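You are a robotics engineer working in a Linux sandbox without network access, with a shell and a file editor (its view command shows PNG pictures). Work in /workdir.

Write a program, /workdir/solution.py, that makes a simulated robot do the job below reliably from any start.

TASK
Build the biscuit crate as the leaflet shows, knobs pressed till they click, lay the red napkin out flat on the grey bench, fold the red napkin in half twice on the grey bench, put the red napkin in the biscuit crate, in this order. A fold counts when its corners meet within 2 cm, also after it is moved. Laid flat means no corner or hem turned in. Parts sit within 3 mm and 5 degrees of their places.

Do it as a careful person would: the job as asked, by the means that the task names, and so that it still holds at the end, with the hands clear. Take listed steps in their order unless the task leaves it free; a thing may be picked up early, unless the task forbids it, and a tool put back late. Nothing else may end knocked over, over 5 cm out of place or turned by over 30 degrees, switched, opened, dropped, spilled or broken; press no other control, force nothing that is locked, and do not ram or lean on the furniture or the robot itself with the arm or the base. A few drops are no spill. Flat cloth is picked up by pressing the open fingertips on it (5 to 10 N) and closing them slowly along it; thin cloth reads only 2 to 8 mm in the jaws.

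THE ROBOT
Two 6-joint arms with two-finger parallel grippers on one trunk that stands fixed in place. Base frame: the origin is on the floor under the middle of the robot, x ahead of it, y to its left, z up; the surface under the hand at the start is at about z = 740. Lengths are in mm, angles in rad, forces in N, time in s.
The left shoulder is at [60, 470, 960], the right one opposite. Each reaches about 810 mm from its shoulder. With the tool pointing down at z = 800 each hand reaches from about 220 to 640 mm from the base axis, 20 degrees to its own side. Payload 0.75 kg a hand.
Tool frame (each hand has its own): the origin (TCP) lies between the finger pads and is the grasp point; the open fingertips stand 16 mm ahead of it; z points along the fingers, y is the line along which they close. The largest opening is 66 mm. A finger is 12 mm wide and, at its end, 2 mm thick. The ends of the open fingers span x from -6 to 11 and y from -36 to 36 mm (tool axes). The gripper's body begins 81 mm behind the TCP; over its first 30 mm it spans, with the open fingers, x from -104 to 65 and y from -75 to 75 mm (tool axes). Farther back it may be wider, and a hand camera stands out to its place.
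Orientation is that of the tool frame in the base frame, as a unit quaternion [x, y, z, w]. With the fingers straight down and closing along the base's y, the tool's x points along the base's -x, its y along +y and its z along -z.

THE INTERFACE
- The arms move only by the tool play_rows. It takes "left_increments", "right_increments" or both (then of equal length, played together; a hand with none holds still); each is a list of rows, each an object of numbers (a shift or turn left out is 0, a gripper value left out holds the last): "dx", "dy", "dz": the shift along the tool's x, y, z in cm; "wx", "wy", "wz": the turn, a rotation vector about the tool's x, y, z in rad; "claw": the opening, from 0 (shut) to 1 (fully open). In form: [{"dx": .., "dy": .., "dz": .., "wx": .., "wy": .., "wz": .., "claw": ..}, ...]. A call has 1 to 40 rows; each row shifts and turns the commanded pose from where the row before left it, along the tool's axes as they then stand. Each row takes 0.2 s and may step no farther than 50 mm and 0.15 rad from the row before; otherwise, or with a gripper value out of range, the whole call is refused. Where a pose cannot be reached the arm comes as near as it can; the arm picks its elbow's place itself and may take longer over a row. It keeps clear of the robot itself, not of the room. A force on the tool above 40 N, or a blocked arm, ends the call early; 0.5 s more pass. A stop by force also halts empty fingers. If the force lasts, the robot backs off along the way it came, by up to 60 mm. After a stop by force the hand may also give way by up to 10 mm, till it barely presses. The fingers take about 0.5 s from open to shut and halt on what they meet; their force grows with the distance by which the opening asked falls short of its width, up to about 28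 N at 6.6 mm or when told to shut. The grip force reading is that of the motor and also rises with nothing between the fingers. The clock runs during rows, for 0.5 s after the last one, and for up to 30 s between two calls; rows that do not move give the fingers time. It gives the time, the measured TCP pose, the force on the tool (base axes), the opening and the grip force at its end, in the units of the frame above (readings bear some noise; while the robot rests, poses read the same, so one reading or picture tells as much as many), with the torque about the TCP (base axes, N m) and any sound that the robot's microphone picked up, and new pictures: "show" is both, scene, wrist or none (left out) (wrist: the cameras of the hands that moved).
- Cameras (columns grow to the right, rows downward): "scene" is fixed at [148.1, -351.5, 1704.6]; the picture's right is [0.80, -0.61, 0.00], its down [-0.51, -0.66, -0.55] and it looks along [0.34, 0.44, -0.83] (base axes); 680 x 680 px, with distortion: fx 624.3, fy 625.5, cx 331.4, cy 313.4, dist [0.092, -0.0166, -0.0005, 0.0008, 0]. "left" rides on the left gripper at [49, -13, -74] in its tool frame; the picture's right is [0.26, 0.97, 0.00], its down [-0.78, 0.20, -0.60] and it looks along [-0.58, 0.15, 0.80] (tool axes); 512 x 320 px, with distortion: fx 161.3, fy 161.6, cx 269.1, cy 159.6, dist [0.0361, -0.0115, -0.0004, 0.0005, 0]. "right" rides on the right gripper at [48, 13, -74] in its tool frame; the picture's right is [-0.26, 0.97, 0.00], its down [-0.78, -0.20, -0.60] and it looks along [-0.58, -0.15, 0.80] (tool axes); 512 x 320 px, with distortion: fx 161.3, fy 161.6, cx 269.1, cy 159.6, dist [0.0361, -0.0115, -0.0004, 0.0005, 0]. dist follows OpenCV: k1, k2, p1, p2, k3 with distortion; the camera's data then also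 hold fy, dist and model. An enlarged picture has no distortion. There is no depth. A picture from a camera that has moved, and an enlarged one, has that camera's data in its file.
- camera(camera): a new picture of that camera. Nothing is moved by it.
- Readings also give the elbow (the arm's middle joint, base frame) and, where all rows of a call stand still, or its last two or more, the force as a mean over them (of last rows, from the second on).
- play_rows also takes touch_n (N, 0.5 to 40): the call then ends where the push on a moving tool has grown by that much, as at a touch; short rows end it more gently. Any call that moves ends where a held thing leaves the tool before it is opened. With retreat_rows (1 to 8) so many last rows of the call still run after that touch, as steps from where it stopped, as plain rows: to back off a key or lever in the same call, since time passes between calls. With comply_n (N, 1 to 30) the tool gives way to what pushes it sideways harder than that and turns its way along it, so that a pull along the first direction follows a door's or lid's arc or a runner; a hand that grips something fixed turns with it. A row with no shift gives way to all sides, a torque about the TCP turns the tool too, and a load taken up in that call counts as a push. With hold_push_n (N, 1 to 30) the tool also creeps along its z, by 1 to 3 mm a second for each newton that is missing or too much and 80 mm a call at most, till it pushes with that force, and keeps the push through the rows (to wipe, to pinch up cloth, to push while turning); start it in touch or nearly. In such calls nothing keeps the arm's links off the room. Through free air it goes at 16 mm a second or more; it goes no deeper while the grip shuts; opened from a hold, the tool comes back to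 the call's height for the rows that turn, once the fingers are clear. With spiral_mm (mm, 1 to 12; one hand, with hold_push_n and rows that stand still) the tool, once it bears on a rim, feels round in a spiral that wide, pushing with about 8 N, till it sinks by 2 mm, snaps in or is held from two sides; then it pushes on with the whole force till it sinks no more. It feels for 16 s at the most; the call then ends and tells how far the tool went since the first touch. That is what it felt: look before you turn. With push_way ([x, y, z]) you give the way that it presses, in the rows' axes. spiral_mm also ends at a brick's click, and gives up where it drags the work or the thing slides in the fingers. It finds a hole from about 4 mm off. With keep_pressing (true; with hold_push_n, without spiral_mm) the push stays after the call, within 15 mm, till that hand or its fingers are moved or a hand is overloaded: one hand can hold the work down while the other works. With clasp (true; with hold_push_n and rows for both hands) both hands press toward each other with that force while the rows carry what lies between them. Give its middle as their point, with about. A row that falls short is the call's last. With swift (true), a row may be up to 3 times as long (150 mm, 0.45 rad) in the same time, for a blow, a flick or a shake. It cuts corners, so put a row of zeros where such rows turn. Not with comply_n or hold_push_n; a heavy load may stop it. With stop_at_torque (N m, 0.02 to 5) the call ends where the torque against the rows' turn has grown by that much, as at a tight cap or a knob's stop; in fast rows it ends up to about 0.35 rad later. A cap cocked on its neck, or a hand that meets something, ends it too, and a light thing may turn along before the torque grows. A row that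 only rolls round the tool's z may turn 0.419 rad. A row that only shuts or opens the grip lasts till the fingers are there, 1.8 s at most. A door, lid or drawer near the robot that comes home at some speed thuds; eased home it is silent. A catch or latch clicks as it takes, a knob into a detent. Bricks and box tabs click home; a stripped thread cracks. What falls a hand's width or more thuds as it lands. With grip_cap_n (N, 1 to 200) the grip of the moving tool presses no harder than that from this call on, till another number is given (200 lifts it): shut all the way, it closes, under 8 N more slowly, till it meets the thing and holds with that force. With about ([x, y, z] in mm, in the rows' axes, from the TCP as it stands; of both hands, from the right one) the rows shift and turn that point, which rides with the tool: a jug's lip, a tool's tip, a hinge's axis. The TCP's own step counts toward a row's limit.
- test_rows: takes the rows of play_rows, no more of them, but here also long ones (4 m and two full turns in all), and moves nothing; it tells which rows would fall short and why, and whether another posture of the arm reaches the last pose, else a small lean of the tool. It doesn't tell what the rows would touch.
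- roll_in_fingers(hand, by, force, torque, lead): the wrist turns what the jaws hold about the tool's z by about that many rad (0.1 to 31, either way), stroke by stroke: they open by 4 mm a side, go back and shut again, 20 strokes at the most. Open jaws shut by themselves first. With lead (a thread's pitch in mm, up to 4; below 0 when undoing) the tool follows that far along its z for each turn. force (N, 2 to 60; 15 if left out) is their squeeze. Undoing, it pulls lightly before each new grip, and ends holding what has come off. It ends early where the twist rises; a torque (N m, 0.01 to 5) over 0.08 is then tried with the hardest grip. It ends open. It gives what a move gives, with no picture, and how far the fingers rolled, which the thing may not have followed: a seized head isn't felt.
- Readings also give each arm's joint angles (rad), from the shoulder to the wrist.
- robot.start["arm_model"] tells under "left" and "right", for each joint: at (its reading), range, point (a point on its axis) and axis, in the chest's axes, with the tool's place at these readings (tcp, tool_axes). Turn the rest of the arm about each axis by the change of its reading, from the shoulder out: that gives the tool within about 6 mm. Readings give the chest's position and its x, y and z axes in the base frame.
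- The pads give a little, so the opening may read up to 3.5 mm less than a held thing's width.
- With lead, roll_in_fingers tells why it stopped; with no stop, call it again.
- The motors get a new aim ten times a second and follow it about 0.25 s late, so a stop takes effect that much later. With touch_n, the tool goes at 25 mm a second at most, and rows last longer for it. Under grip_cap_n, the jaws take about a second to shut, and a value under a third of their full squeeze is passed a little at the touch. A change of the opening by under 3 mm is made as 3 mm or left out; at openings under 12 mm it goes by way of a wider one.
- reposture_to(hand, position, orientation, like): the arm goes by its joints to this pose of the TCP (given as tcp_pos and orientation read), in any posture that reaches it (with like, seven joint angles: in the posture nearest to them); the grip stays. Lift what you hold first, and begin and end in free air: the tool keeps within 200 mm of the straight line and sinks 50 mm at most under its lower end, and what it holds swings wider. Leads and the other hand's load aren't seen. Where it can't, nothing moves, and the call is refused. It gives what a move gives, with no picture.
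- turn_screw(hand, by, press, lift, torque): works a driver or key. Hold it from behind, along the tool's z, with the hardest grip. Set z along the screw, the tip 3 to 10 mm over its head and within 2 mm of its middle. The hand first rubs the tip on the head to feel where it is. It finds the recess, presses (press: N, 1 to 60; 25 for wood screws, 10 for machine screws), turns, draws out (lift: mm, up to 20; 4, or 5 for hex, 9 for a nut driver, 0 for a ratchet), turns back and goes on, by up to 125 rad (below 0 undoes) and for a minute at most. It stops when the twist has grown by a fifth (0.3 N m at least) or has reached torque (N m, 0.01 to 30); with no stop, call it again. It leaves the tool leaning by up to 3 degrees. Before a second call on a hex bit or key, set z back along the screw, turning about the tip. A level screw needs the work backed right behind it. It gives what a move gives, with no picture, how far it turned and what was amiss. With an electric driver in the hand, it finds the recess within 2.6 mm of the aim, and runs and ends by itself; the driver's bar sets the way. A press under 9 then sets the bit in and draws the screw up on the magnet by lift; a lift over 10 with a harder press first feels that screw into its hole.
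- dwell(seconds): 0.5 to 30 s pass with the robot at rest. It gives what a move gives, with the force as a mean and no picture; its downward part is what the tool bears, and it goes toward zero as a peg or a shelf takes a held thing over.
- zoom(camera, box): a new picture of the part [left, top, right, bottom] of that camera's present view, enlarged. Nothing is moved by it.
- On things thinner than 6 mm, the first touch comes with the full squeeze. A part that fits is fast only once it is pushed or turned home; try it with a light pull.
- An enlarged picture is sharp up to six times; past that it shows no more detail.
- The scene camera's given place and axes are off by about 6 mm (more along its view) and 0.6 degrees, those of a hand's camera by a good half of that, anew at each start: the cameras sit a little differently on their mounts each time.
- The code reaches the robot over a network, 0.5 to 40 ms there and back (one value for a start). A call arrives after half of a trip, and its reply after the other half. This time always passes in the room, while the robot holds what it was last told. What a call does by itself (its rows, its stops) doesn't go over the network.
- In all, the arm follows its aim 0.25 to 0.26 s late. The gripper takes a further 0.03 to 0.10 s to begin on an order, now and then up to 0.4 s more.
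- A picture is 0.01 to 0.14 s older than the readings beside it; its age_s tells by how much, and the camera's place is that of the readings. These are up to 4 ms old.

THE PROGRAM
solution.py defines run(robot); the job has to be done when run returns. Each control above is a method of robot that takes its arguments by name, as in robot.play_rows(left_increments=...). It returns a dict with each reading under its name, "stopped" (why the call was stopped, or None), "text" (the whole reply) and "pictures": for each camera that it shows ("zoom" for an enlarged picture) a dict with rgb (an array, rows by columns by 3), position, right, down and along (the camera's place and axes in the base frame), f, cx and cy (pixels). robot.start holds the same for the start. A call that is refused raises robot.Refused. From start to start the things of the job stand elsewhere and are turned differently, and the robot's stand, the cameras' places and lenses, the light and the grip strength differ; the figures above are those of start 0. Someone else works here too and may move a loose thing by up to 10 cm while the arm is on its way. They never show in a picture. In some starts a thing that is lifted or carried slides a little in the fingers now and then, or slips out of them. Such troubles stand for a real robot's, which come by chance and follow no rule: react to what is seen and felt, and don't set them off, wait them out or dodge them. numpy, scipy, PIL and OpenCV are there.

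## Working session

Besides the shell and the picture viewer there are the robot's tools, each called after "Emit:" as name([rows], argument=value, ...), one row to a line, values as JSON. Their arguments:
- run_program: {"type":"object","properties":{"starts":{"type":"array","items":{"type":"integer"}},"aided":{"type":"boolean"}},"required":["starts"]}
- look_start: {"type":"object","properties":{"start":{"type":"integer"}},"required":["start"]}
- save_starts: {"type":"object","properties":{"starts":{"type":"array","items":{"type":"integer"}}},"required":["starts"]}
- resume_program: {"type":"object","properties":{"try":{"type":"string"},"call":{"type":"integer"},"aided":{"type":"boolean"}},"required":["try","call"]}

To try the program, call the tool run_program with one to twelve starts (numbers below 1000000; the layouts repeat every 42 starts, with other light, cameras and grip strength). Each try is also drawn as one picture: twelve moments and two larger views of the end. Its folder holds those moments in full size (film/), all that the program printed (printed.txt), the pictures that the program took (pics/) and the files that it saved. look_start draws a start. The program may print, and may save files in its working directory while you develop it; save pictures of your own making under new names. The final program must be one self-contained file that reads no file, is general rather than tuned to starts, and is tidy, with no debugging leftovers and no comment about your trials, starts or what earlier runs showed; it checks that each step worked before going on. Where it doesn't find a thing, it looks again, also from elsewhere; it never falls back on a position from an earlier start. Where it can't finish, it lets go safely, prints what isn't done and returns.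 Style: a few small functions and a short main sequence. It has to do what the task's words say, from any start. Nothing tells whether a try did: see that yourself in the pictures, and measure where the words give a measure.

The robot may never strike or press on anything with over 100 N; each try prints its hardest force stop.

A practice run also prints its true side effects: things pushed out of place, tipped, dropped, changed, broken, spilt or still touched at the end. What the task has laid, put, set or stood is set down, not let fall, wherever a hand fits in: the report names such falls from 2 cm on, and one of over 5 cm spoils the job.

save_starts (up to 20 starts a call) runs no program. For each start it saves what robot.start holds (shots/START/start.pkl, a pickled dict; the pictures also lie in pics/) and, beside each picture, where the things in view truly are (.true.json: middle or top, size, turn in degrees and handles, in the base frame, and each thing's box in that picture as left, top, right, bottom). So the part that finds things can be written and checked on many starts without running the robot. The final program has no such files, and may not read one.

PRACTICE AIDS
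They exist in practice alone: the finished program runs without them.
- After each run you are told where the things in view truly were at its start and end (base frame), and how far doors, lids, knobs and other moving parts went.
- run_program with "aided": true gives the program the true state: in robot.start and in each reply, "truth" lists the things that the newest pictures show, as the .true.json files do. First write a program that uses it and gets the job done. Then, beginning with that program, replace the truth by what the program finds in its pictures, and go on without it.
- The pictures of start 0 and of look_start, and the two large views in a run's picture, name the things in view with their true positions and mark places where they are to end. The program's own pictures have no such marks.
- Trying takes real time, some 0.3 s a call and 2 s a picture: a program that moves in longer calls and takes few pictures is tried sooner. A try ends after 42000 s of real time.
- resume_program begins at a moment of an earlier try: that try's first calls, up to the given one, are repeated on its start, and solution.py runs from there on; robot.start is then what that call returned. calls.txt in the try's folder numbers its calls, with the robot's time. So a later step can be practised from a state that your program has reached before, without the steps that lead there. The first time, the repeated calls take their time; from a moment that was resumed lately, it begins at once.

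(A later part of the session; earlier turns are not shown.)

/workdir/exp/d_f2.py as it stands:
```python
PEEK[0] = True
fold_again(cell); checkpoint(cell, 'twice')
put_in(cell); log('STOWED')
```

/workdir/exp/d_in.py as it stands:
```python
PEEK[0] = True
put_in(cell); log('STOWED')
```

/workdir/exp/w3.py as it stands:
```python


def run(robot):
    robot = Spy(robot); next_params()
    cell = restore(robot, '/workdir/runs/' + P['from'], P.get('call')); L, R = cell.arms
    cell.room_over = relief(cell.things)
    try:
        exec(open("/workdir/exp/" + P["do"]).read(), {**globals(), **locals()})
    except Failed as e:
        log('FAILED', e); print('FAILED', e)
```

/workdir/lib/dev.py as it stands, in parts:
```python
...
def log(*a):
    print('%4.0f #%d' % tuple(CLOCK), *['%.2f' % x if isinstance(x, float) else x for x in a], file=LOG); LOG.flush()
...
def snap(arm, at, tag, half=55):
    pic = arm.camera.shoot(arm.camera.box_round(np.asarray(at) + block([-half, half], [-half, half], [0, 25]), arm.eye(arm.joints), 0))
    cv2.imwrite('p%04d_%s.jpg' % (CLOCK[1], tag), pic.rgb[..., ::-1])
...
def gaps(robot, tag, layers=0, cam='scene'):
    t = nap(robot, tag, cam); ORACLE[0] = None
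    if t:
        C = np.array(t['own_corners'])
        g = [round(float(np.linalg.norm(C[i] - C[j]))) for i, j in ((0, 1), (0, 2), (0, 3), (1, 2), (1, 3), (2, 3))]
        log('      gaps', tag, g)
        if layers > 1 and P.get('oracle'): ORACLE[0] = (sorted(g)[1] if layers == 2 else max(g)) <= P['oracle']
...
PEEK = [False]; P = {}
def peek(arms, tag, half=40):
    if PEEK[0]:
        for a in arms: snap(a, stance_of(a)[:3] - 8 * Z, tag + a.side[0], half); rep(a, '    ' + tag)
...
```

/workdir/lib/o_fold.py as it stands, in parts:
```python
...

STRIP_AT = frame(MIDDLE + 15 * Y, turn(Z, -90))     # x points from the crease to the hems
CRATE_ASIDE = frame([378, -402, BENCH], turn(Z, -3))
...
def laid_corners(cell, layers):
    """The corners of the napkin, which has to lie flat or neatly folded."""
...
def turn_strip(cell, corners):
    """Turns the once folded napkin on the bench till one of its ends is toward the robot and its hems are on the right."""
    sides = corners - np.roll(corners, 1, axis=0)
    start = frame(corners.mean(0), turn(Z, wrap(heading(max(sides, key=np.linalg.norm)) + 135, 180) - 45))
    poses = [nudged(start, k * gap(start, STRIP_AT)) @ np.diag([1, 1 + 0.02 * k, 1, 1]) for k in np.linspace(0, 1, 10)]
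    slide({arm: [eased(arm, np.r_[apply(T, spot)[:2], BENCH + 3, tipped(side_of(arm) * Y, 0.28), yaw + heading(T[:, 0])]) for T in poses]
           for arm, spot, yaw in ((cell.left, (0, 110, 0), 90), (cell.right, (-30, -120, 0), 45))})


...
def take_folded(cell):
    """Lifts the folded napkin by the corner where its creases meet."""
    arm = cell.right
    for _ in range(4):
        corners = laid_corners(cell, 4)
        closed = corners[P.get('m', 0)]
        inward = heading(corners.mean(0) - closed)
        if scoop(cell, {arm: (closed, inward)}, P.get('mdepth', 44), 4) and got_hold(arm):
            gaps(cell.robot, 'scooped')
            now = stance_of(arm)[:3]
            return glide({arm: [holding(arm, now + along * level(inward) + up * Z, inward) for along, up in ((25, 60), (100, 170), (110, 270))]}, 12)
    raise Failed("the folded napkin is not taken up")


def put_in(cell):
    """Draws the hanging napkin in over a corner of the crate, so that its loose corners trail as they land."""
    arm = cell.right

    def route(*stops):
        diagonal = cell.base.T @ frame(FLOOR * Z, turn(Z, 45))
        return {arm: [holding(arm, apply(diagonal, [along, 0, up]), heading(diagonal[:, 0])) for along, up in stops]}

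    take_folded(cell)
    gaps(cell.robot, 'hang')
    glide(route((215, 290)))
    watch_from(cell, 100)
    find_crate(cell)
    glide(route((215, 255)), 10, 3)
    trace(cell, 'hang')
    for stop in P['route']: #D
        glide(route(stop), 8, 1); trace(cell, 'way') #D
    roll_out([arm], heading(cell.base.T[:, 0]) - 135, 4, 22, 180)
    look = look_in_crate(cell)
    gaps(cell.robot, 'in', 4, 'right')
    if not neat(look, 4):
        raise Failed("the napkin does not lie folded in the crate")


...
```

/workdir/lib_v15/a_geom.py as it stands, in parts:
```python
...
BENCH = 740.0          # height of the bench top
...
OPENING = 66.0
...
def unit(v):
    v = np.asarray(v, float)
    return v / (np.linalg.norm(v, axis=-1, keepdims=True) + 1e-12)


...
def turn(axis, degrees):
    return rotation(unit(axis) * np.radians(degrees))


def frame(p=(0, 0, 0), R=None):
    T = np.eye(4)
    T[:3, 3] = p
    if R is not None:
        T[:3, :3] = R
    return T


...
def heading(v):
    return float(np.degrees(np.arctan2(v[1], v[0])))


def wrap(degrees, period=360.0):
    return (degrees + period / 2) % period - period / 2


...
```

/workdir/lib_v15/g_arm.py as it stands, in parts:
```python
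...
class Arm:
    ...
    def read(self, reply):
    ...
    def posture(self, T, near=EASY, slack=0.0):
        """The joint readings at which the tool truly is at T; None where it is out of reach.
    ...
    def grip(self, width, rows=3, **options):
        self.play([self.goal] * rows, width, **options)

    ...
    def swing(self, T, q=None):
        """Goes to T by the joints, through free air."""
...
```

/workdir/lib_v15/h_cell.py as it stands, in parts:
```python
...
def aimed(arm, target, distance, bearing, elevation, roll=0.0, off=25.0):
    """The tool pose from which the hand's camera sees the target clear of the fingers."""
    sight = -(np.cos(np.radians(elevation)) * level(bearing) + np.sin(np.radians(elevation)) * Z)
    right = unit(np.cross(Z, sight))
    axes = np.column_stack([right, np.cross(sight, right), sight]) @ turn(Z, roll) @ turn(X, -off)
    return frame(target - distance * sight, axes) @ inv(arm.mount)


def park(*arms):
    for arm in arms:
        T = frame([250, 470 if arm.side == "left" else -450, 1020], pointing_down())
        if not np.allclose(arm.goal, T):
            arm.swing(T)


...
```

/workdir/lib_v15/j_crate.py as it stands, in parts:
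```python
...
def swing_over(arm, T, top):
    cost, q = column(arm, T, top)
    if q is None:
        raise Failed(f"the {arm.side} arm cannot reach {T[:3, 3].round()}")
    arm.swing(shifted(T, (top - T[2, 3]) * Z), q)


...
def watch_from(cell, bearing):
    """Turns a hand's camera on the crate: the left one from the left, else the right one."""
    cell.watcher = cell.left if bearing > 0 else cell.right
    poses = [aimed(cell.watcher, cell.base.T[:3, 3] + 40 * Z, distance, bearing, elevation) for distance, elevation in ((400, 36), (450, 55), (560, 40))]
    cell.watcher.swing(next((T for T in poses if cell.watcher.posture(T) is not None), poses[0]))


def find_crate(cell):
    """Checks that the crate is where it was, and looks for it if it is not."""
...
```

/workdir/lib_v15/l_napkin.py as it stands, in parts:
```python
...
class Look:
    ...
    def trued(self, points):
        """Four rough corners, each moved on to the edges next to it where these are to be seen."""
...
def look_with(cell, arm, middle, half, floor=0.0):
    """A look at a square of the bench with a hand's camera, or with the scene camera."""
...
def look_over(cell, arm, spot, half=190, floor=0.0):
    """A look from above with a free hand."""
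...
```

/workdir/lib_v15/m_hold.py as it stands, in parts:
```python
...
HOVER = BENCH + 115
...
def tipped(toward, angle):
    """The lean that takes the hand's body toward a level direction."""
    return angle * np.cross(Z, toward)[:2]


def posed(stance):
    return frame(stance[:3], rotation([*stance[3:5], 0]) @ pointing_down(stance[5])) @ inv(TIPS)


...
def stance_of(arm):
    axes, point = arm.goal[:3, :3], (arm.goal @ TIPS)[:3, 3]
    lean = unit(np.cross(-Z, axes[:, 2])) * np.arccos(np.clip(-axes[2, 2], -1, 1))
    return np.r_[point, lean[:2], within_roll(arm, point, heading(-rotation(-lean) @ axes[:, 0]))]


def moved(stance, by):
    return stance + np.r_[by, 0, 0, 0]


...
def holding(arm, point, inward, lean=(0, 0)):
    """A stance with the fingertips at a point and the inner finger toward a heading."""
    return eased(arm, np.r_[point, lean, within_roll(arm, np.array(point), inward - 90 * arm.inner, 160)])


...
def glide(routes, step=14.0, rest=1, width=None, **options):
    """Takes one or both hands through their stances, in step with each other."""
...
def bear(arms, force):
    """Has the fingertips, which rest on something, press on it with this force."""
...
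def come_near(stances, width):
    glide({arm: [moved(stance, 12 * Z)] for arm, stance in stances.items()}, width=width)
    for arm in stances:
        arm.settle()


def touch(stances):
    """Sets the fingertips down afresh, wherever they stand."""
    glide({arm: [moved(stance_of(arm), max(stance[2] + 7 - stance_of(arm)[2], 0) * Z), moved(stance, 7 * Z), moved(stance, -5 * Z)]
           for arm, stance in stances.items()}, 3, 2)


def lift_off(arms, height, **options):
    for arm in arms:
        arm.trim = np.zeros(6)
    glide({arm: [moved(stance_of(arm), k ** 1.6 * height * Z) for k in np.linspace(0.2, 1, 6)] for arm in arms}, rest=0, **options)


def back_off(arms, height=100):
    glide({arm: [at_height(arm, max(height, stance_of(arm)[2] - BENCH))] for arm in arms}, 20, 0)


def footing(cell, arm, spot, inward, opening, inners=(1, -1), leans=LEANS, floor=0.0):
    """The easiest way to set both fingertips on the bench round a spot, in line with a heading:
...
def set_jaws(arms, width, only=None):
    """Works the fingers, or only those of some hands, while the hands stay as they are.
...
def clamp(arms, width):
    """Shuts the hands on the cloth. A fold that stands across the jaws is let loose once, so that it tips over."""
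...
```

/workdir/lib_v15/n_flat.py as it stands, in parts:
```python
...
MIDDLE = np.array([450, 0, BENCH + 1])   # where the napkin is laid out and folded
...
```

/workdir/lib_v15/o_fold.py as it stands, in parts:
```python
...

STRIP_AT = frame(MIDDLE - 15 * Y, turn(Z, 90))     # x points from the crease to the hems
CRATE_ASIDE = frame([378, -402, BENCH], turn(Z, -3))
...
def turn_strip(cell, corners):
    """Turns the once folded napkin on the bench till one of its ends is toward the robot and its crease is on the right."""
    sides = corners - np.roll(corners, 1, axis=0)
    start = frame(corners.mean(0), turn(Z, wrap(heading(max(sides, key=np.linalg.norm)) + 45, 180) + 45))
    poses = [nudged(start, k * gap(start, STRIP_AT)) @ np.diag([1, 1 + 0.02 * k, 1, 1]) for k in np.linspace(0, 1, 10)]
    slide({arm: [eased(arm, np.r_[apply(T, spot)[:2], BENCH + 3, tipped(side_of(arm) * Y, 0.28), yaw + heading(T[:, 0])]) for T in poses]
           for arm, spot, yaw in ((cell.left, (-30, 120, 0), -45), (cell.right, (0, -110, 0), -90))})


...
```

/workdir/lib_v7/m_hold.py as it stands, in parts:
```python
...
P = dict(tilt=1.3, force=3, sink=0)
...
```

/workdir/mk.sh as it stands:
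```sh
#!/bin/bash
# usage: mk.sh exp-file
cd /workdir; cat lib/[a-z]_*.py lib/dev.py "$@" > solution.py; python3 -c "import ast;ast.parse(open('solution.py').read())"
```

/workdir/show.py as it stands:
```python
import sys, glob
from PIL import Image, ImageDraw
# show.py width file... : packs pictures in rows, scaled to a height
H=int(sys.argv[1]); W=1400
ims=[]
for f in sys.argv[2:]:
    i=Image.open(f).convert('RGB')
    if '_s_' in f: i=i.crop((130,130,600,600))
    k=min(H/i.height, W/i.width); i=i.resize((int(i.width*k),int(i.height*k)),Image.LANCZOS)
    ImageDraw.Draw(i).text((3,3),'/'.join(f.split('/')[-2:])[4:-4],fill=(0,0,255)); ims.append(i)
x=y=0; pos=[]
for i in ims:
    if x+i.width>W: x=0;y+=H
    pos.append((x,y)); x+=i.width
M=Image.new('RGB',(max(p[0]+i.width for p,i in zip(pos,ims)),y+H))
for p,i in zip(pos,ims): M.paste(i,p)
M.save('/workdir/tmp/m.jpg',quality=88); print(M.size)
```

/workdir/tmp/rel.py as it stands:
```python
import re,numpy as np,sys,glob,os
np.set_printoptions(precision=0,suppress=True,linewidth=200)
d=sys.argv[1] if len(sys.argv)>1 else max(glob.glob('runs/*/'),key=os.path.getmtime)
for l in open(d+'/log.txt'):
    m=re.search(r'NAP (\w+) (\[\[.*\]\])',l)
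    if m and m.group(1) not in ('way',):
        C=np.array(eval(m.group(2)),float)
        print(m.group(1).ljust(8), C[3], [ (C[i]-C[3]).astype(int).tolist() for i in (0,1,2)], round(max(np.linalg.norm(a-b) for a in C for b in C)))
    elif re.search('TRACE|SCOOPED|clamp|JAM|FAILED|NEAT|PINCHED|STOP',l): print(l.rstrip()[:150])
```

Emit:
resume_program(try="124_start13", call=824, aided=true)

```text
start 13: the program ran to its end; ended at 1168 s after 56 calls; force stops 0; side effects: none; picture: runs/125_start13/film.png
truly, at the start (base frame, mm): crate base middle [464.0, 87.0, 779.0], turned -101.0 degrees; green fir side middle [499.0, 437.0, 773.0], turned 0.0 degrees; red star side middle [499.0, 402.0, 773.0], turned 0.0 degrees; cream arched side middle [499.0, 367.0, 784.0], turned 0.0 degrees; green fir side middle [500.0, 332.0, 773.0], turned 0.0 degrees; handle rail middle [499.0, 518.0, 781.0], turned 0.0 degrees; handle rail middle [499.0, 475.0, 781.0], turned 0.0 degrees; red corner knob middle [296.0, 506.0, 751.0], turned -63.0 degrees; red corner knob middle [282.0, 429.0, 751.0], turned -5.0 degrees; red corner knob middle [377.0, 285.0, 751.0], turned -68.0 degrees; red corner knob middle [286.0, 331.0, 751.0], turned 159.0 degrees; red napkin middle [483.0, -229.0, 757.0], its own corners [[441.0, -255.0, 740.0], [388.0, -229.0, 757.0], [434.0, -199.0, 771.0], [572.0, -304.0, 741.0]], 25% lying open; grey bench top [645.0, 30.0, 740.0], turned 90.0 degrees; biscuit crate top [464.0, 87.0, 749.0], turned -101.0 degrees; crate parts board middle [474.0, 422.0, 750.0], turned -90.0 degrees
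truly, at the end (base frame, mm): crate base middle [369.0, -407.0, 779.0], turned -92.0 degrees; green fir side middle [364.0, -522.0, 775.0], turned 178.0 degrees; red star side middle [254.0, -403.0, 775.0], turned -92.0 degrees; cream arched side middle [484.0, -411.0, 786.0], turned 88.0 degrees; green fir side middle [374.0, -292.0, 775.0], turned -2.0 degrees; handle rail middle [363.0, -522.0, 822.0], turned 178.0 degrees; handle rail middle [374.0, -292.0, 822.0], turned -2.0 degrees; red corner knob middle [249.0, -517.0, 823.0], turned 47.0 degrees; red corner knob middle [488.0, -297.0, 823.0], turned 63.0 degrees; red corner knob middle [479.0, -527.0, 823.0], turned -49.0 degrees; red corner knob middle [259.0, -287.0, 823.0], turned 121.0 degrees; red napkin middle [339.0, -440.0, 762.0], its own corners [[409.0, -374.0, 751.0], [394.0, -365.0, 751.0], [393.0, -366.0, 755.0], [410.0, -394.0, 751.0]], 18% lying open; grey bench top [645.0, 30.0, 740.0], turned 90.0 degrees; biscuit crate top [369.0, -407.0, 749.0], turned -92.0 degrees
```

```bash
cd /workdir; python3 tmp/rel.py; d=$(ls -dt runs/*/ | head -1); python3 show.py 215 $(ls $d/[pv]0*.jpg | sort -t/ -k4.2)
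```

```text
laid4    [ 528. -170.  741.] [[1, -2, 1], [6, 1, 0], [0, 7, 6]] 10
1103 #829 NEAT 4 [-0.3  2.7  6.2  7.2] squares 16 regular 16 [3.1 3.5 3.6 4.1 4.8 7.7]
1125 #841   clamp [(3.6, 4.2)]
1127 #842   SCOOPED 44 [3.6] [3.3] [3.8]
scooped  [ 528. -162.  741.] [[0, -3, 1], [5, 1, 0], [1, 5, 6]] 9
hang     [ 486. -112.  837.] [[17, -11, -1], [27, -3, 11], [36, -24, 21]] 48
1137 #847    STOP play_rows stopped in row 11 (right hand): the held thing left the tool; the commanded pose is now the measured one
hang     [ 529. -282.  797.] [[7, 17, -3], [6, 34, 7], [25, 39, 16]] 49
1143 #852 TRACE [217.  -2. 251.] [[191, -22, 49], [208, -14, 46], [218, -1, 56], [236, -10, 65]]
1146 #855 TRACE [132.  -1. 238.] [[163, -18, 42], [174, -10, 41], [172, 4, 49], [179, 3, 57]]
1149 #858 TRACE [ 52.   0. 196.] [[172, -17, 57], [186, -14, 65], [185, -2, 75], [184, -1, 79]]
1151 #861 TRACE [ 11.   1. 158.] [[29, -23, 3], [43, -10, 3], [38, 8, 3], [38, 8, 6]]
1153 #864 TRACE [-18.  -1. 129.] [[28, -24, 3], [43, -10, 3], [38, 8, 3], [37, 9, 4]]
1155 #867 TRACE [-46.  -1. 100.] [[28, -24, 3], [43, -10, 3], [38, 8, 3], [37, 7, 4]]
1158 #870 TRACE [-78.  -0.  35.] [[28, -24, 3], [43, -10, 3], [38, 8, 3], [36, 8, 7]]
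1160 #873 TRACE [-92.  -3.  14.] [[28, -23, 3], [40, -8, 3], [35, 9, 3], [34, 9, 7]]
in       [ 410. -394.  751.] [[-1, 20, 0], [-16, 29, 0], [-17, 28, 4]] 33
1168 #880 NEAT 4 [-6.3 -6.1 -2.4  3.6] squares 10 regular 7 [ 4.8  5.2  5.6 12.5 14.5 15.4]
(1376, 860)
```

View /workdir/tmp/m.jpg

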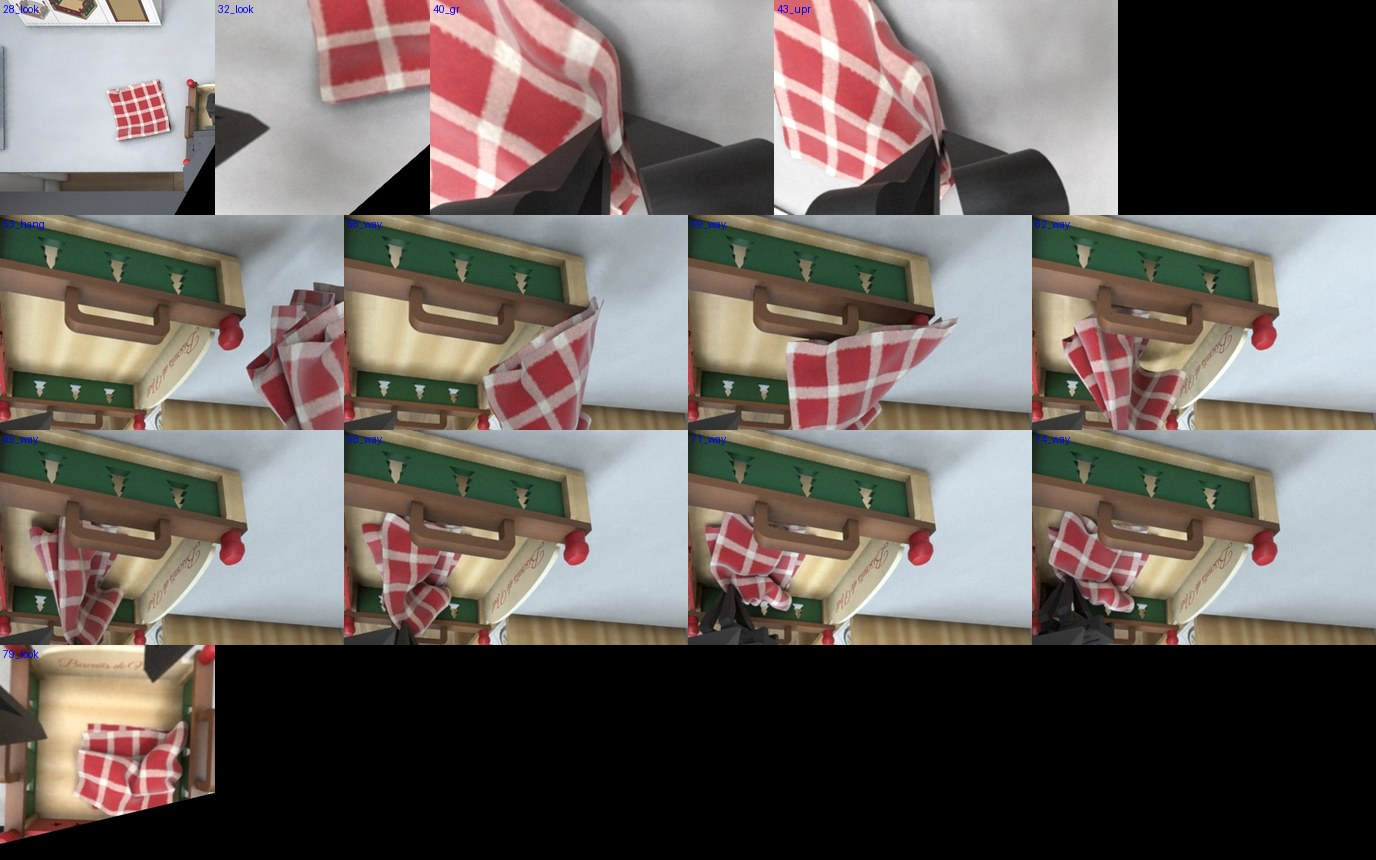

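```bash
cd /workdir; grep -n "def hand_points" -A16 lib/*.py | cut -d- -f3- | cut -c1-220; grep -n "def relief" -A16 lib/*.py | cut -d- -f3- | cut -c1-220; echo '[{"from":"124_start13/slid824.pkl","call":824,"do":"d_in.py","oracle":70,"m":3,"pin":10,"route":[[130,240],[60,190],[25,130],[5,90],[-20,60],[-55,35],[-88,14]]}]' > tmp/params.json; ./mk.sh exp/w3.py
```

```text
lib/k_knobs.py:9:def hand_points(opening):
    """Points all over the hand, in tool axes."""
    points = [block(*[np.linspace(a, b, (b - a) // 9 + 2) for a, b in box]) for box in HAND_BOXES]
    for z in np.r_[17:-10:-3, -10:-70:-8]:
        back, front, thick = (np.interp(z, [-45, -25, 0, 17], v) for v in ([-28, -20, -9, -1.5], [30, 24, 15, 9], [27, 22, 10, 2]))
        ys = opening / 2 + np.linspace(0, thick, 4)
        points.append(block(np.linspace(back, front, 6), np.r_[ys, -ys], [z]))
    return np.vstack(points)


def relief(things):
    """A function that tells how far points stay above the bench and the things on it."""
    heights = np.full((1800, 1200), BENCH, np.float32)
    for points in sorted((apply(t.T, v) for t in things for v in t.shape.vertices), key=lambda p: p[:, 2].max()):
        cv2.fillConvexPoly(heights, cv2.convexHull((points[:, :2] + [0, 900]).round().astype(np.int32)), points[:, 2].max())
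    heights = cv2.dilate(heights, np.ones((3, 3)))
    return lambda p: (p[:, 2] - heights[(p[:, 1] + 900).astype(int), p[:, 0].astype(int).clip(0)]).min()
lib/k_knobs.py:19:def relief(things):
    """A function that tells how far points stay above the bench and the things on it."""
    heights = np.full((1800, 1200), BENCH, np.float32)
    for points in sorted((apply(t.T, v) for t in things for v in t.shape.vertices), key=lambda p: p[:, 2].max()):
        cv2.fillConvexPoly(heights, cv2.convexHull((points[:, :2] + [0, 900]).round().astype(np.int32)), points[:, 2].max())
    heights = cv2.dilate(heights, np.ones((3, 3)))
    return lambda p: (p[:, 2] - heights[(p[:, 1] + 900).astype(int), p[:, 0].astype(int).clip(0)]).min()


def knob_at(head, tilt, toward):
    """The pose of a knob with its head at a point, tipped by tilt toward a heading."""
    return frame(head, turn(Z, toward) @ turn(Y, tilt)) @ frame(-BULB)


def tilt_of(T):
    return np.degrees(np.arccos(np.clip(T[2, 2], -1, 1)))
```

Emit:
resume_program(try="124_start13", call=824, aided=true)

```text
start 13: the program ran to its end; ended at 1166 s after 55 calls; force stops 0; side effects: none; picture: runs/126_start13/film.png
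truly, at the start (base frame, mm): crate base middle [464.0, 87.0, 779.0], turned -101.0 degrees; green fir side middle [499.0, 437.0, 773.0], turned 0.0 degrees; red star side middle [499.0, 402.0, 773.0], turned 0.0 degrees; cream arched side middle [499.0, 367.0, 784.0], turned 0.0 degrees; green fir side middle [500.0, 332.0, 773.0], turned 0.0 degrees; handle rail middle [499.0, 518.0, 781.0], turned 0.0 degrees; handle rail middle [499.0, 475.0, 781.0], turned 0.0 degrees; red corner knob middle [296.0, 506.0, 751.0], turned -63.0 degrees; red corner knob middle [282.0, 429.0, 751.0], turned -5.0 degrees; red corner knob middle [377.0, 285.0, 751.0], turned -68.0 degrees; red corner knob middle [286.0, 331.0, 751.0], turned 159.0 degrees; red napkin middle [483.0, -229.0, 757.0], its own corners [[441.0, -255.0, 740.0], [388.0, -229.0, 757.0], [434.0, -199.0, 771.0], [572.0, -304.0, 741.0]], 25% lying open; grey bench top [645.0, 30.0, 740.0], turned 90.0 degrees; biscuit crate top [464.0, 87.0, 749.0], turned -101.0 degrees; crate parts board middle [474.0, 422.0, 750.0], turned -90.0 degrees
truly, at the end (base frame, mm): crate base middle [370.0, -406.0, 779.0], turned -93.0 degrees; green fir side middle [364.0, -521.0, 775.0], turned 177.0 degrees; red star side middle [255.0, -401.0, 775.0], turned -93.0 degrees; cream arched side middle [485.0, -410.0, 786.0], turned 87.0 degrees; green fir side middle [375.0, -291.0, 775.0], turned -3.0 degrees; handle rail middle [364.0, -521.0, 821.0], turned 177.0 degrees; handle rail middle [375.0, -291.0, 822.0], turned -3.0 degrees; red corner knob middle [249.0, -515.0, 823.0], turned 47.0 degrees; red corner knob middle [490.0, -296.0, 823.0], turned 63.0 degrees; red corner knob middle [479.0, -526.0, 823.0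], turned -50.0 degrees; red corner knob middle [260.0, -286.0, 823.0], turned 121.0 degrees; red napkin middle [365.0, -413.0, 754.0], its own corners [[445.0, -330.0, 752.0], [441.0, -326.0, 751.0], [438.0, -333.0, 757.0], [453.0, -348.0, 751.0]], 26% lying open; grey bench top [645.0, 30.0, 740.0], turned 90.0 degrees; biscuit crate top [370.0, -406.0, 749.0], turned -93.0 degrees
```

```bash
cd /workdir; python3 tmp/rel.py | grep -v '^hang'; d=$(ls -dt runs/*/ | head -1); python3 show.py 215 $(ls $d/[pv]0*.jpg | sort -t/ -k4.2 | tail -9)
```

```text
laid4    [ 528. -170.  741.] [[1, -2, 1], [6, 1, 0], [0, 7, 6]] 10
1103 #829 NEAT 4 [-0.3  2.7  6.2  7.2] squares 16 regular 16 [3.1 3.5 3.6 4.1 4.8 7.7]
1125 #841   clamp [(4.0, 5.1)]
1127 #842   SCOOPED 44 [4.0] [3.6] [4.7]
scooped  [ 532. -158.  741.] [[1, -3, 1], [6, 2, 0], [1, 6, 6]] 10
1141 #851 TRACE [216.  -3. 255.] [[175, -31, 54], [200, -15, 49], [204, -17, 55], [228, -15, 66]]
1144 #854 TRACE [129.   2. 242.] [[164, -20, 52], [178, -3, 47], [177, 1, 51], [183, -9, 62]]
1147 #857 TRACE [ 59.  -0. 192.] [[177, -19, 56], [193, -3, 53], [190, 3, 55], [191, -6, 63]]
1150 #860 TRACE [ 24.   1. 132.] [[178, -23, 67], [195, -9, 67], [192, -3, 68], [191, -11, 77]]
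1152 #863 TRACE [ 4.  0. 92.] [[130, -23, 3], [137, -6, 16], [138, 1, 15], [135, 4, 14]]
1154 #866 TRACE [-21.  -1.  63.] [[129, -24, 3], [137, -7, 14], [138, 1, 14], [135, 2, 13]]
1156 #869 TRACE [-54.  -2.  38.] [[116, -22, 3], [124, -4, 4], [124, 2, 4], [118, 0, 9]]
1158 #872 TRACE [-87.  -2.  16.] [[91, -18, 3], [97, 0, 4], [96, 6, 4], [90, 3, 9]]
in       [ 453. -348.  751.] [[-8, 18, 1], [-12, 22, 0], [-15, 15, 6]] 25
1166 #879 NEAT 4 [20.3 23.3 23.8 47.1] squares 16 regular 16 [2.2 2.6 2.6 2.7 3.7 4.1]
(1376, 645)
```

View /workdir/tmp/m.jpg

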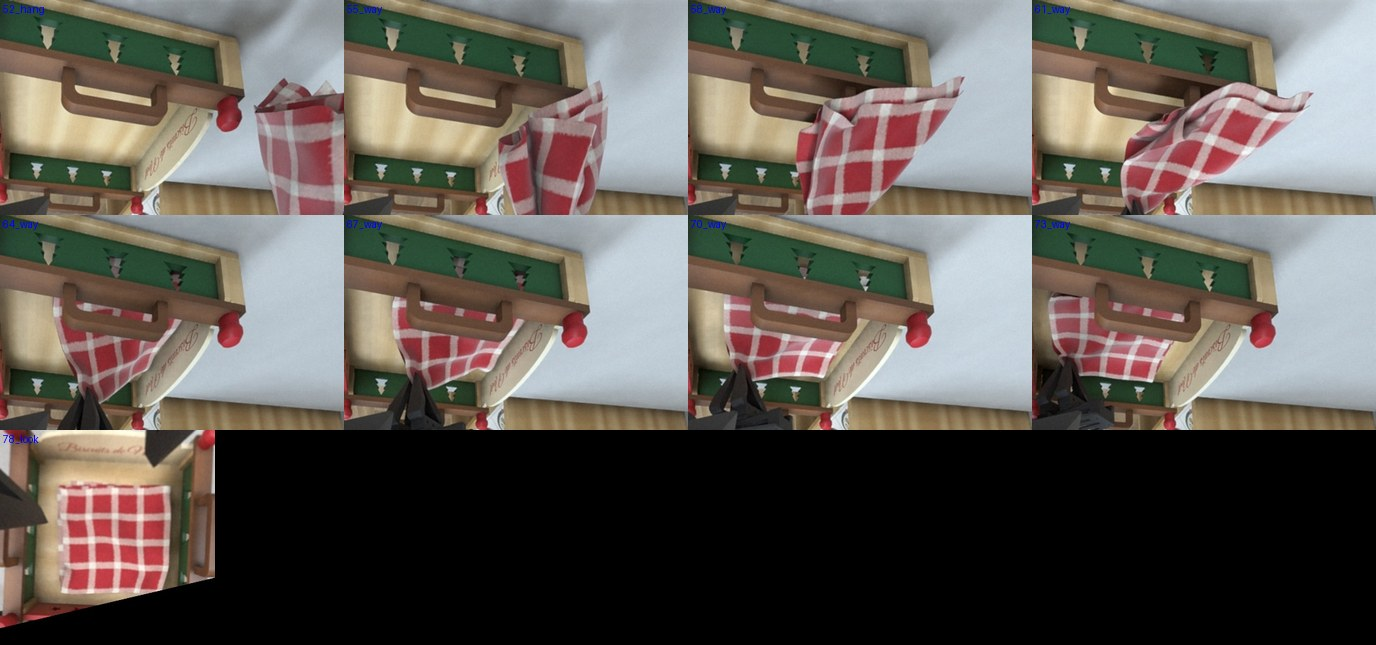

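```bash
cd /workdir; python3 - <<'E'
s=open('lib/o_fold.py').read()
s=s.replace("STRIP_AT = frame(MIDDLE + 15 * Y, turn(Z, -90))","STRIP_AT = frame(MIDDLE - 15 * Y, turn(Z, 90))")
s=s.replace("and its hems are on the right.","and its crease is on the right.")
s=s.replace("wrap(heading(max(sides, key=np.linalg.norm)) + 135, 180) - 45))","wrap(heading(max(sides, key=np.linalg.norm)) + 45, 180) + 45))")
s=s.replace("((cell.left, (0, 110, 0), 90), (cell.right, (-30, -120, 0), 45))","((cell.left, (-30, 120, 0), -45), (cell.right, (0, -110, 0), -90))")
s=s.replace("""for along, up in ((25, 60), (100, 170), (110, 270))]}, 12)""","""for along, up in ((20, 60), (70, 170), (70, 230))]}, 10)""")
s=s.replace("""    glide(route((215, 290)))
    watch_from(cell, 100)
    find_crate(cell)
    glide(route((215, 255)), 10, 3)""","""    watch_from(cell, 100)
    find_crate(cell)
    glide(route((225, 250)), 10, 3)""")
open('lib/o_fold.py','w').write(s)
E
grep -n "CHECKPOINT once" -B3 -A12 runs/101_start13/log.txt | cut -c1-160 | head -40
echo '[{"from":"101_start13/once725.pkl","do":"d_f2.py","oracle":70,"m":0,"route":[[130,240],[60,190],[25,130],[5,90],[-20,60],[-55,35],[-88,14]]}]' > tmp/params.json; ./mk.sh exp/w3.py
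```

```text
306- 939 #722     down r p [ 340.4 -145.7  766.6] err [-1.9 -0.9 -4.7] [-0.3  0.5 -0.2] F [ 5.8  6.4 -7.4] w 2.30
307- 944 #725    NAP out [[495, 158, 742], [487, -174, 754], [492, -183, 741], [493, 155, 741]] 0.51 756.00
308- 944 #725       gaps out [332, 341, 4, 17, 329, 338]
309: 944 #725 CHECKPOINT once
310- 948 #729    NAP laid2 [[495, 158, 742], [487, -174, 754], [492, -183, 741], [493, 155, 741]] 0.51 756.00
311- 948 #729       gaps laid2 [332, 341, 4, 17, 329, 338]
312- 948 #729 NEAT 2 [ 1.  4. 15. 16.] squares 32 regular 32 [3.3 3.6 3.6 4.4 4.7 7.5]
313- 976 #743    NAP laid2 [[619, -71, 742], [290, -78, 754], [283, -84, 741], [617, -69, 741]] 0.50 757.00
314- 976 #743       gaps laid2 [329, 336, 3, 16, 327, 334]
315- 976 #743 NEAT 2 [ 5.5  7.4 11.2 15.2] squares 33 regular 32 [ 4.7  4.8  5.   5.1  5.9 11.9]
316- 991 #751    STOP play_rows stopped in row 5 (right hand): the held thing left the tool; the commanded pose is now the measured one
317- 999 #753    STOP play_rows stopped in row 1 (left hand): the held thing left the tool; the commanded pose is now the measured one
318-1000 #754    STOP play_rows stopped in row 1 (left hand): the held thing left the tool; the commanded pose is now the measured one
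319-1000 #755    STOP play_rows stopped in row 1 (left hand): the held thing left the tool; the commanded pose is now the measured one
320-1000 #755   clamp [(2.6, 29.0), (2.6, 0.8)]
321-1003 #756   PINCHED [2.6, 2.6] [4.3, 2.6] [2.7, 1.0]
```

Emit:
resume_program(try="101_start13", call=725, aided=true)

```text
start 13: the program ran to its end; ended at 1092 s after 110 calls; force stops 1, the hardest at 57 N; side effects: none; picture: runs/127_start13/film.png
truly, at the start (base frame, mm): crate base middle [464.0, 87.0, 779.0], turned -101.0 degrees; green fir side middle [499.0, 437.0, 773.0], turned 0.0 degrees; red star side middle [499.0, 402.0, 773.0], turned 0.0 degrees; cream arched side middle [499.0, 367.0, 784.0], turned 0.0 degrees; green fir side middle [500.0, 332.0, 773.0], turned 0.0 degrees; handle rail middle [499.0, 518.0, 781.0], turned 0.0 degrees; handle rail middle [499.0, 475.0, 781.0], turned 0.0 degrees; red corner knob middle [296.0, 506.0, 751.0], turned -63.0 degrees; red corner knob middle [282.0, 429.0, 751.0], turned -5.0 degrees; red corner knob middle [377.0, 285.0, 751.0], turned -68.0 degrees; red corner knob middle [286.0, 331.0, 751.0], turned 159.0 degrees; red napkin middle [483.0, -229.0, 757.0], its own corners [[441.0, -255.0, 740.0], [388.0, -229.0, 757.0], [434.0, -199.0, 771.0], [572.0, -304.0, 741.0]], 25% lying open; grey bench top [645.0, 30.0, 740.0], turned 90.0 degrees; biscuit crate top [464.0, 87.0, 749.0], turned -101.0 degrees; crate parts board middle [474.0, 422.0, 750.0], turned -90.0 degrees
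truly, at the end (base frame, mm): crate base middle [365.0, -413.0, 779.0], turned -91.0 degrees; green fir side middle [363.0, -528.0, 775.0], turned 179.0 degrees; red star side middle [250.0, -410.0, 775.0], turned -91.0 degrees; cream arched side middle [481.0, -415.0, 786.0], turned 89.0 degrees; green fir side middle [369.0, -298.0, 775.0], turned -1.0 degrees; handle rail middle [362.0, -529.0, 822.0], turned 179.0 degrees; handle rail middle [369.0, -298.0, 822.0], turned -2.0 degrees; red corner knob middle [248.0, -525.0, 823.0], turned 48.0 degrees; red corner knob middle [483.0, -301.0, 823.0], turned 64.0 degrees; red corner knob middle [478.0, -531.0, 823.0], turned -48.0 degrees; red corner knob middle [253.0, -295.0, 823.0], turned 122.0 degrees; red napkin middle [338.0, -414.0, 754.0], its own corners [[420.0, -336.0, 751.0], [389.0, -314.0, 756.0], [384.0, -317.0, 751.0], [408.0, -330.0, 761.0]], 26% lying open; grey bench top [645.0, 30.0, 740.0], turned 90.0 degrees; biscuit crate top [365.0, -413.0, 749.0], turned -91.0 degrees
```

```bash
cd /workdir; python3 tmp/rel.py | grep -v '^hang'; d=$(ls -dt runs/*/ | head -1); ls $d/*.pkl | grep -v look; python3 show.py 200 $(ls $d/[pv]0*.jpg | sort -t/ -k4.2)
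```

```text
laid2    [493. 155. 741.] [[2, 3, 1], [-6, -329, 13], [-1, -338, 0]] 341
 949 #729 NEAT 2 [ 1.  4. 15. 16.] squares 32 regular 32 [3.2 3.5 3.6 4.3 4.7 7.5]
laid2    [284.  61. 741.] [[-5, 1, 1], [325, -10, 13], [335, -5, 0]] 340
 977 #743 NEAT 2 [ 0.2  6.2  9.2 12.1] squares 32 regular 32 [3.6 3.6 3.6 3.7 4.2 4.3]
1002 #756    STOP play_rows stopped in row 10 (left hand): the held thing left the tool; the commanded pose is now the measured one
1004 #760   clamp [(3.6, 7.5), (2.6, 30.4)]
1006 #761    STOP play_rows stopped in row 3 (right hand): the held thing left the tool; the commanded pose is now the measured one
1007 #762   SCOOPED 30.00 [3.6, 2.6] [2.0, 2.3] [29.5, 30.4]
scooped  [301.  49. 774.] [[0, -8, 1], [292, -4, -20], [302, 0, -33]] 304
apex     [447.  45. 863.] [[0, -8, 2], [146, 0, -109], [156, 4, -122]] 200
down     [578.  44. 763.] [[0, -7, 4], [21, -4, -11], [30, 0, -22]] 40
out      [601.  57. 754.] [[19, -8, -13], [2, -9, -12], [7, -10, -13]] 24
laid4    [601.  57. 754.] [[19, -8, -13], [2, -9, -12], [7, -10, -13]] 24
1025 #780 NEAT 4 [ 9.8 10.6 14.3 15.7] squares 18 regular 14 [ 7.8  8.7  9.4 10.2 11.5 16.1]
1045 #790    STOP play_rows stopped in row 13 (right hand): the force on the tool passed its limit at 57 N (the readings are from after the stop); the
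1047 #792   clamp [(3.3, 1.4)]
1049 #793   SCOOPED 44 [3.3] [3.0] [1.1]
scooped  [591.  50. 753.] [[17, -8, -12], [1, -8, -11], [6, -8, -12]] 22
1062 #804    STOP reposture_to stopped (right hand): the arm was blocked; the commanded pose is now the measured one
1068 #807 TRACE [224.  -3. 233.] [[209, 22, 50], [205, 14, 38], [192, 43, 46], [175, 32, 41]]
1071 #810 TRACE [130.  -3. 228.] [[153, 34, 50], [154, 23, 37], [131, 53, 42], [127, 45, 35]]
1074 #813 TRACE [ 58.  -2. 182.] [[169, 32, 48], [177, 17, 42], [156, 46, 33], [153, 41, 25]]
1077 #816 TRACE [ 21.  -2. 125.] [[171, 27, 58], [175, 12, 54], [163, 44, 43], [162, 44, 36]]
1079 #819 TRACE [-0. -4. 85.] [[112, 5, 45], [110, -10, 42], [109, 13, 32], [118, 24, 40]]
1080 #822 TRACE [-27.  -3.  57.] [[111, 31, 35], [119, 13, 25], [103, 38, 37], [100, 42, 37]]
1082 #825 TRACE [-62.  -4.  32.] [[99, 31, 14], [108, 17, 3], [93, 48, 24], [92, 51, 22]]
1085 #828 TRACE [-95.  -4.  12.] [[72, 26, 14], [77, 13, 3], [69, 50, 9], [63, 51, 3]]
in       [ 408. -330.  761.] [[12, -6, -10], [-19, 16, -5], [-24, 13, -10]] 41
1092 #835 NEAT 4 [ 9.1 16.5 27.7 31.6] squares 19 regular 18 [ 6.1  6.1  6.9  7.3  8.8 10.1]
runs/127_start13//twice776.pkl
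(1360, 1200)
```

View /workdir/tmp/m.jpg

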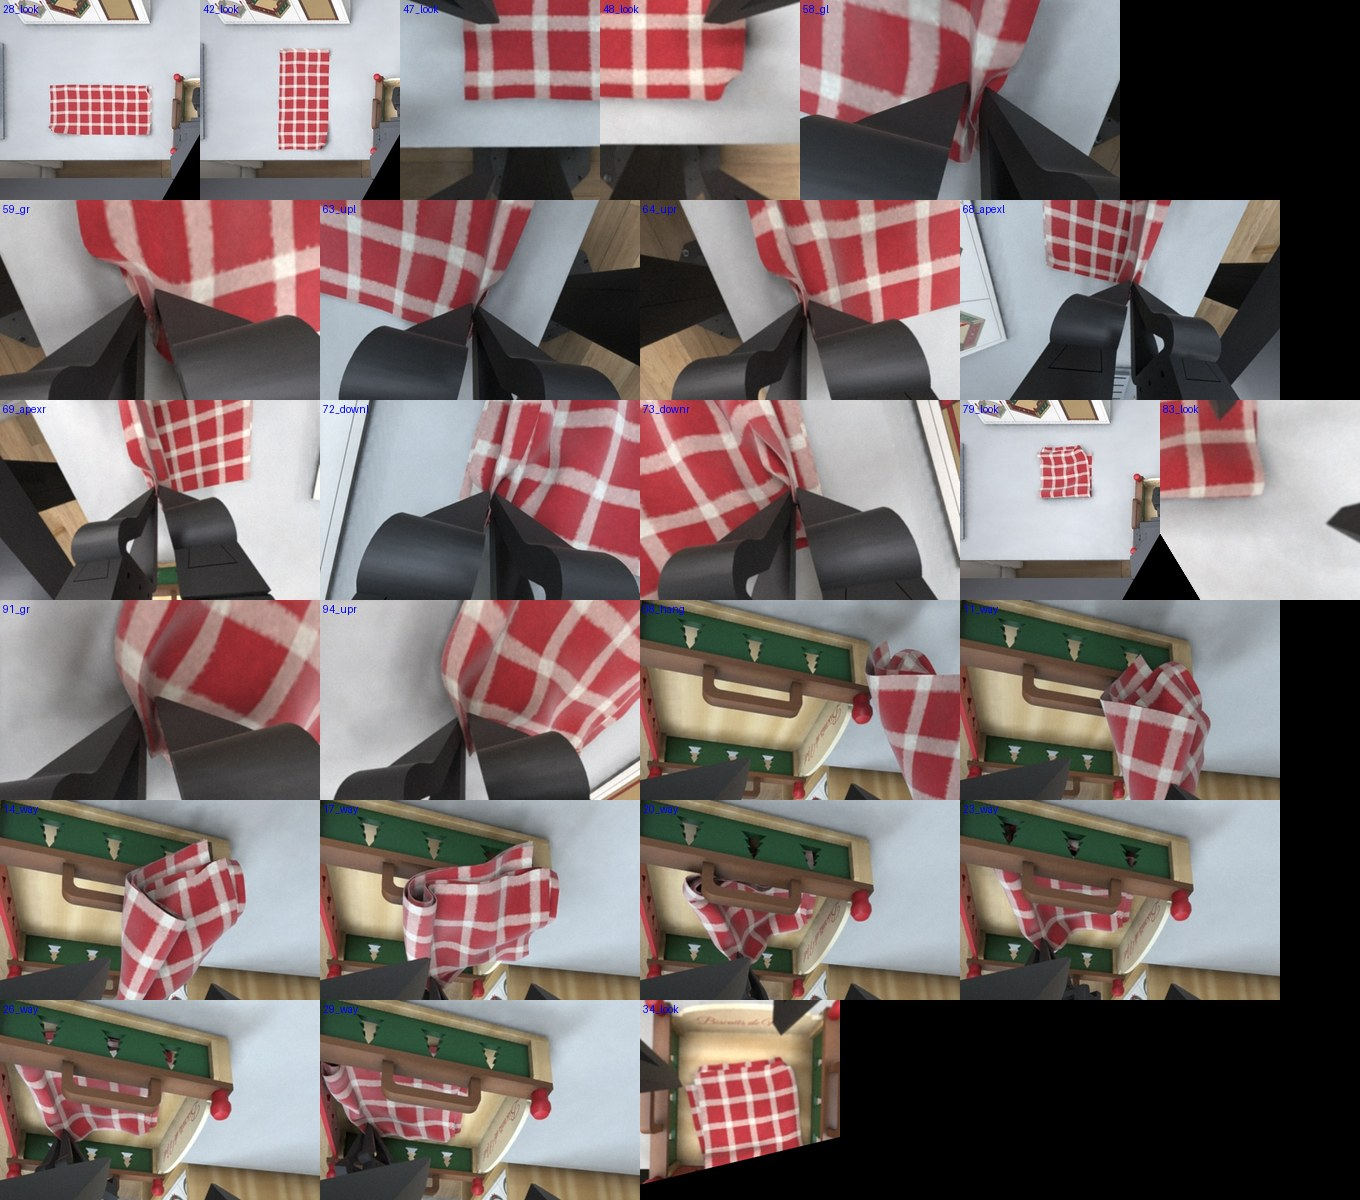

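```bash
cd /workdir; grep -n "#80[0-6]" runs/127_start13/log.txt | cut -c1-200; cat > exp/d_w.py <<'E'
PEEK[0] = True
arm = R
centre = np.array([440, -90, BENCH + 1])
for test in P['tests']:
    P.update(test)
    corners = laid_corners(cell, 4)
    C, M = corners[1], corners[3]
    u = unit(M - C); inward = heading(u)
    _, stance, arm.inner = footing(cell, arm, C + P['s'] * u, inward + 90, 66, [P['inner']])
    swing_over(arm, posed(stance), HOVER)
    glide({arm: [moved(stance, 70 * Z)]}, 20, 2, OPENING)
    look = look_with(cell, arm, C, 60)
    C2 = look.trued(corners)[1]; log('corner', C, C2, stance)
    stance = moved(stance, C2 - C)
    come_near({arm: stance}, 66); touch({arm: stance}); bear([arm], 6)
    peek([arm], 'a', 45)
    for width in np.arange(60, 10, -6):
        set_jaws([arm], width)
        if width in (36, 12): peek([arm], 'b', 45)
    clamp([arm], 5)
    gaps(cell.robot, 'shut')
    lift_off([arm], 24, grip_cap_n=14); log('SCOOPED', arm.width, arm.squeeze); peek([arm], 'up', 45)
    gaps(cell.robot, 'scooped')
    now = stance_of(arm)[:3]; pin = C2 + P['s'] * u; Lh = 231 - P['s']
    lean = lambda k: tipped(u, -k * P['pitch'])
    glide({arm: [holding(arm, now + a * u + up * Z, inward + 90, lean(k)) for a, up, k in ((25, 60, 0.4), (100, 170, 1), (110, 250, 1))]}, 12, 3)
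    gaps(cell.robot, 'hang')
    L.swing(next(T for T in [aimed(L, stance_of(arm)[:3] - 100 * Z, d, b, e) for d, b, e in ((380, 90, 20), (420, 100, 25), (420, 115, 30), (400, 125, 40))] if L.posture(T) is not None)); L.grip(OPENING, 1); snap(L, stance_of(arm)[:3] - 90 * Z, 'side', 130); park(L)
    end = pin + centre - corners.mean(0) - Z
    route = lambda *stops: {arm: [holding(arm, end + a * Lh * u + (8 + up * Lh) * Z, inward + 90, lean(min(1, 1.5 * up))) for a, up in stops]}
    glide(route((1.1, 1.2), (1.1, 1.05)), 10, 3)
    glide(route((0.85, 0.9), (0.5, 0.6), (0.25, 0.3), (0.1, 0.08), (0, 0)), 8, 2)
    gaps(cell.robot, 'laid'); peek([arm], 'laid', 90)
    for width in (14, 30, 50, 66): set_jaws([arm], width)
    lift_off([arm], 30); back_off([arm])
    gaps(cell.robot, 'out')
    look_over(cell, R, centre, 150, 3)
E
echo '[{"from":"124_start13/slid824.pkl","call":824,"do":"d_w.py","oracle":45,"tests":[{"s":22,"inner":1,"pitch":0.5},{}]}]' > tmp/params.json; ./mk.sh exp/w3.py
```

```text
58:1062 #804    STOP reposture_to stopped (right hand): the arm was blocked; the commanded pose is now the measured one
59:1062 #805 crate 0 0.59 [ 1.2 -0.4  0.1]
```

Emit:
resume_program(try="124_start13", call=824, aided=true)

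```text
start 13: the program ran to its end; ended at 1168 s after 56 calls; force stops 0; side effects: none; picture: runs/128_start13/film.png
truly, at the start (base frame, mm): crate base middle [464.0, 87.0, 779.0], turned -101.0 degrees; green fir side middle [499.0, 437.0, 773.0], turned 0.0 degrees; red star side middle [499.0, 402.0, 773.0], turned 0.0 degrees; cream arched side middle [499.0, 367.0, 784.0], turned 0.0 degrees; green fir side middle [500.0, 332.0, 773.0], turned 0.0 degrees; handle rail middle [499.0, 518.0, 781.0], turned 0.0 degrees; handle rail middle [499.0, 475.0, 781.0], turned 0.0 degrees; red corner knob middle [296.0, 506.0, 751.0], turned -63.0 degrees; red corner knob middle [282.0, 429.0, 751.0], turned -5.0 degrees; red corner knob middle [377.0, 285.0, 751.0], turned -68.0 degrees; red corner knob middle [286.0, 331.0, 751.0], turned 159.0 degrees; red napkin middle [483.0, -229.0, 757.0], its own corners [[441.0, -255.0, 740.0], [388.0, -229.0, 757.0], [434.0, -199.0, 771.0], [572.0, -304.0, 741.0]], 25% lying open; grey bench top [645.0, 30.0, 740.0], turned 90.0 degrees; biscuit crate top [464.0, 87.0, 749.0], turned -101.0 degrees; crate parts board middle [474.0, 422.0, 750.0], turned -90.0 degrees
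truly, at the end (base frame, mm): crate base middle [370.0, -406.0, 779.0], turned -93.0 degrees; green fir side middle [364.0, -521.0, 775.0], turned 177.0 degrees; red star side middle [255.0, -401.0, 775.0], turned -93.0 degrees; cream arched side middle [485.0, -410.0, 786.0], turned 87.0 degrees; green fir side middle [375.0, -291.0, 775.0], turned -3.0 degrees; handle rail middle [364.0, -521.0, 821.0], turned 177.0 degrees; handle rail middle [375.0, -291.0, 822.0], turned -3.0 degrees; red corner knob middle [249.0, -515.0, 823.0], turned 47.0 degrees; red corner knob middle [490.0, -296.0, 823.0], turned 63.0 degrees; red corner knob middle [479.0, -526.0, 823.0], turned -50.0 degrees; red corner knob middle [260.0, -286.0, 823.0], turned 121.0 degrees; red napkin middle [410.0, -92.0, 757.0], its own corners [[411.0, -66.0, 743.0], [420.0, -90.0, 745.0], [426.0, -94.0, 747.0], [384.0, -38.0, 764.0]], 16% lying open; grey bench top [645.0, 30.0, 740.0], turned 90.0 degrees; biscuit crate top [370.0, -406.0, 749.0], turned -93.0 degrees; crate parts board middle [474.0, 422.0, 750.0], turned -90.0 degrees
FAILED the napkin is not neatly folded
```

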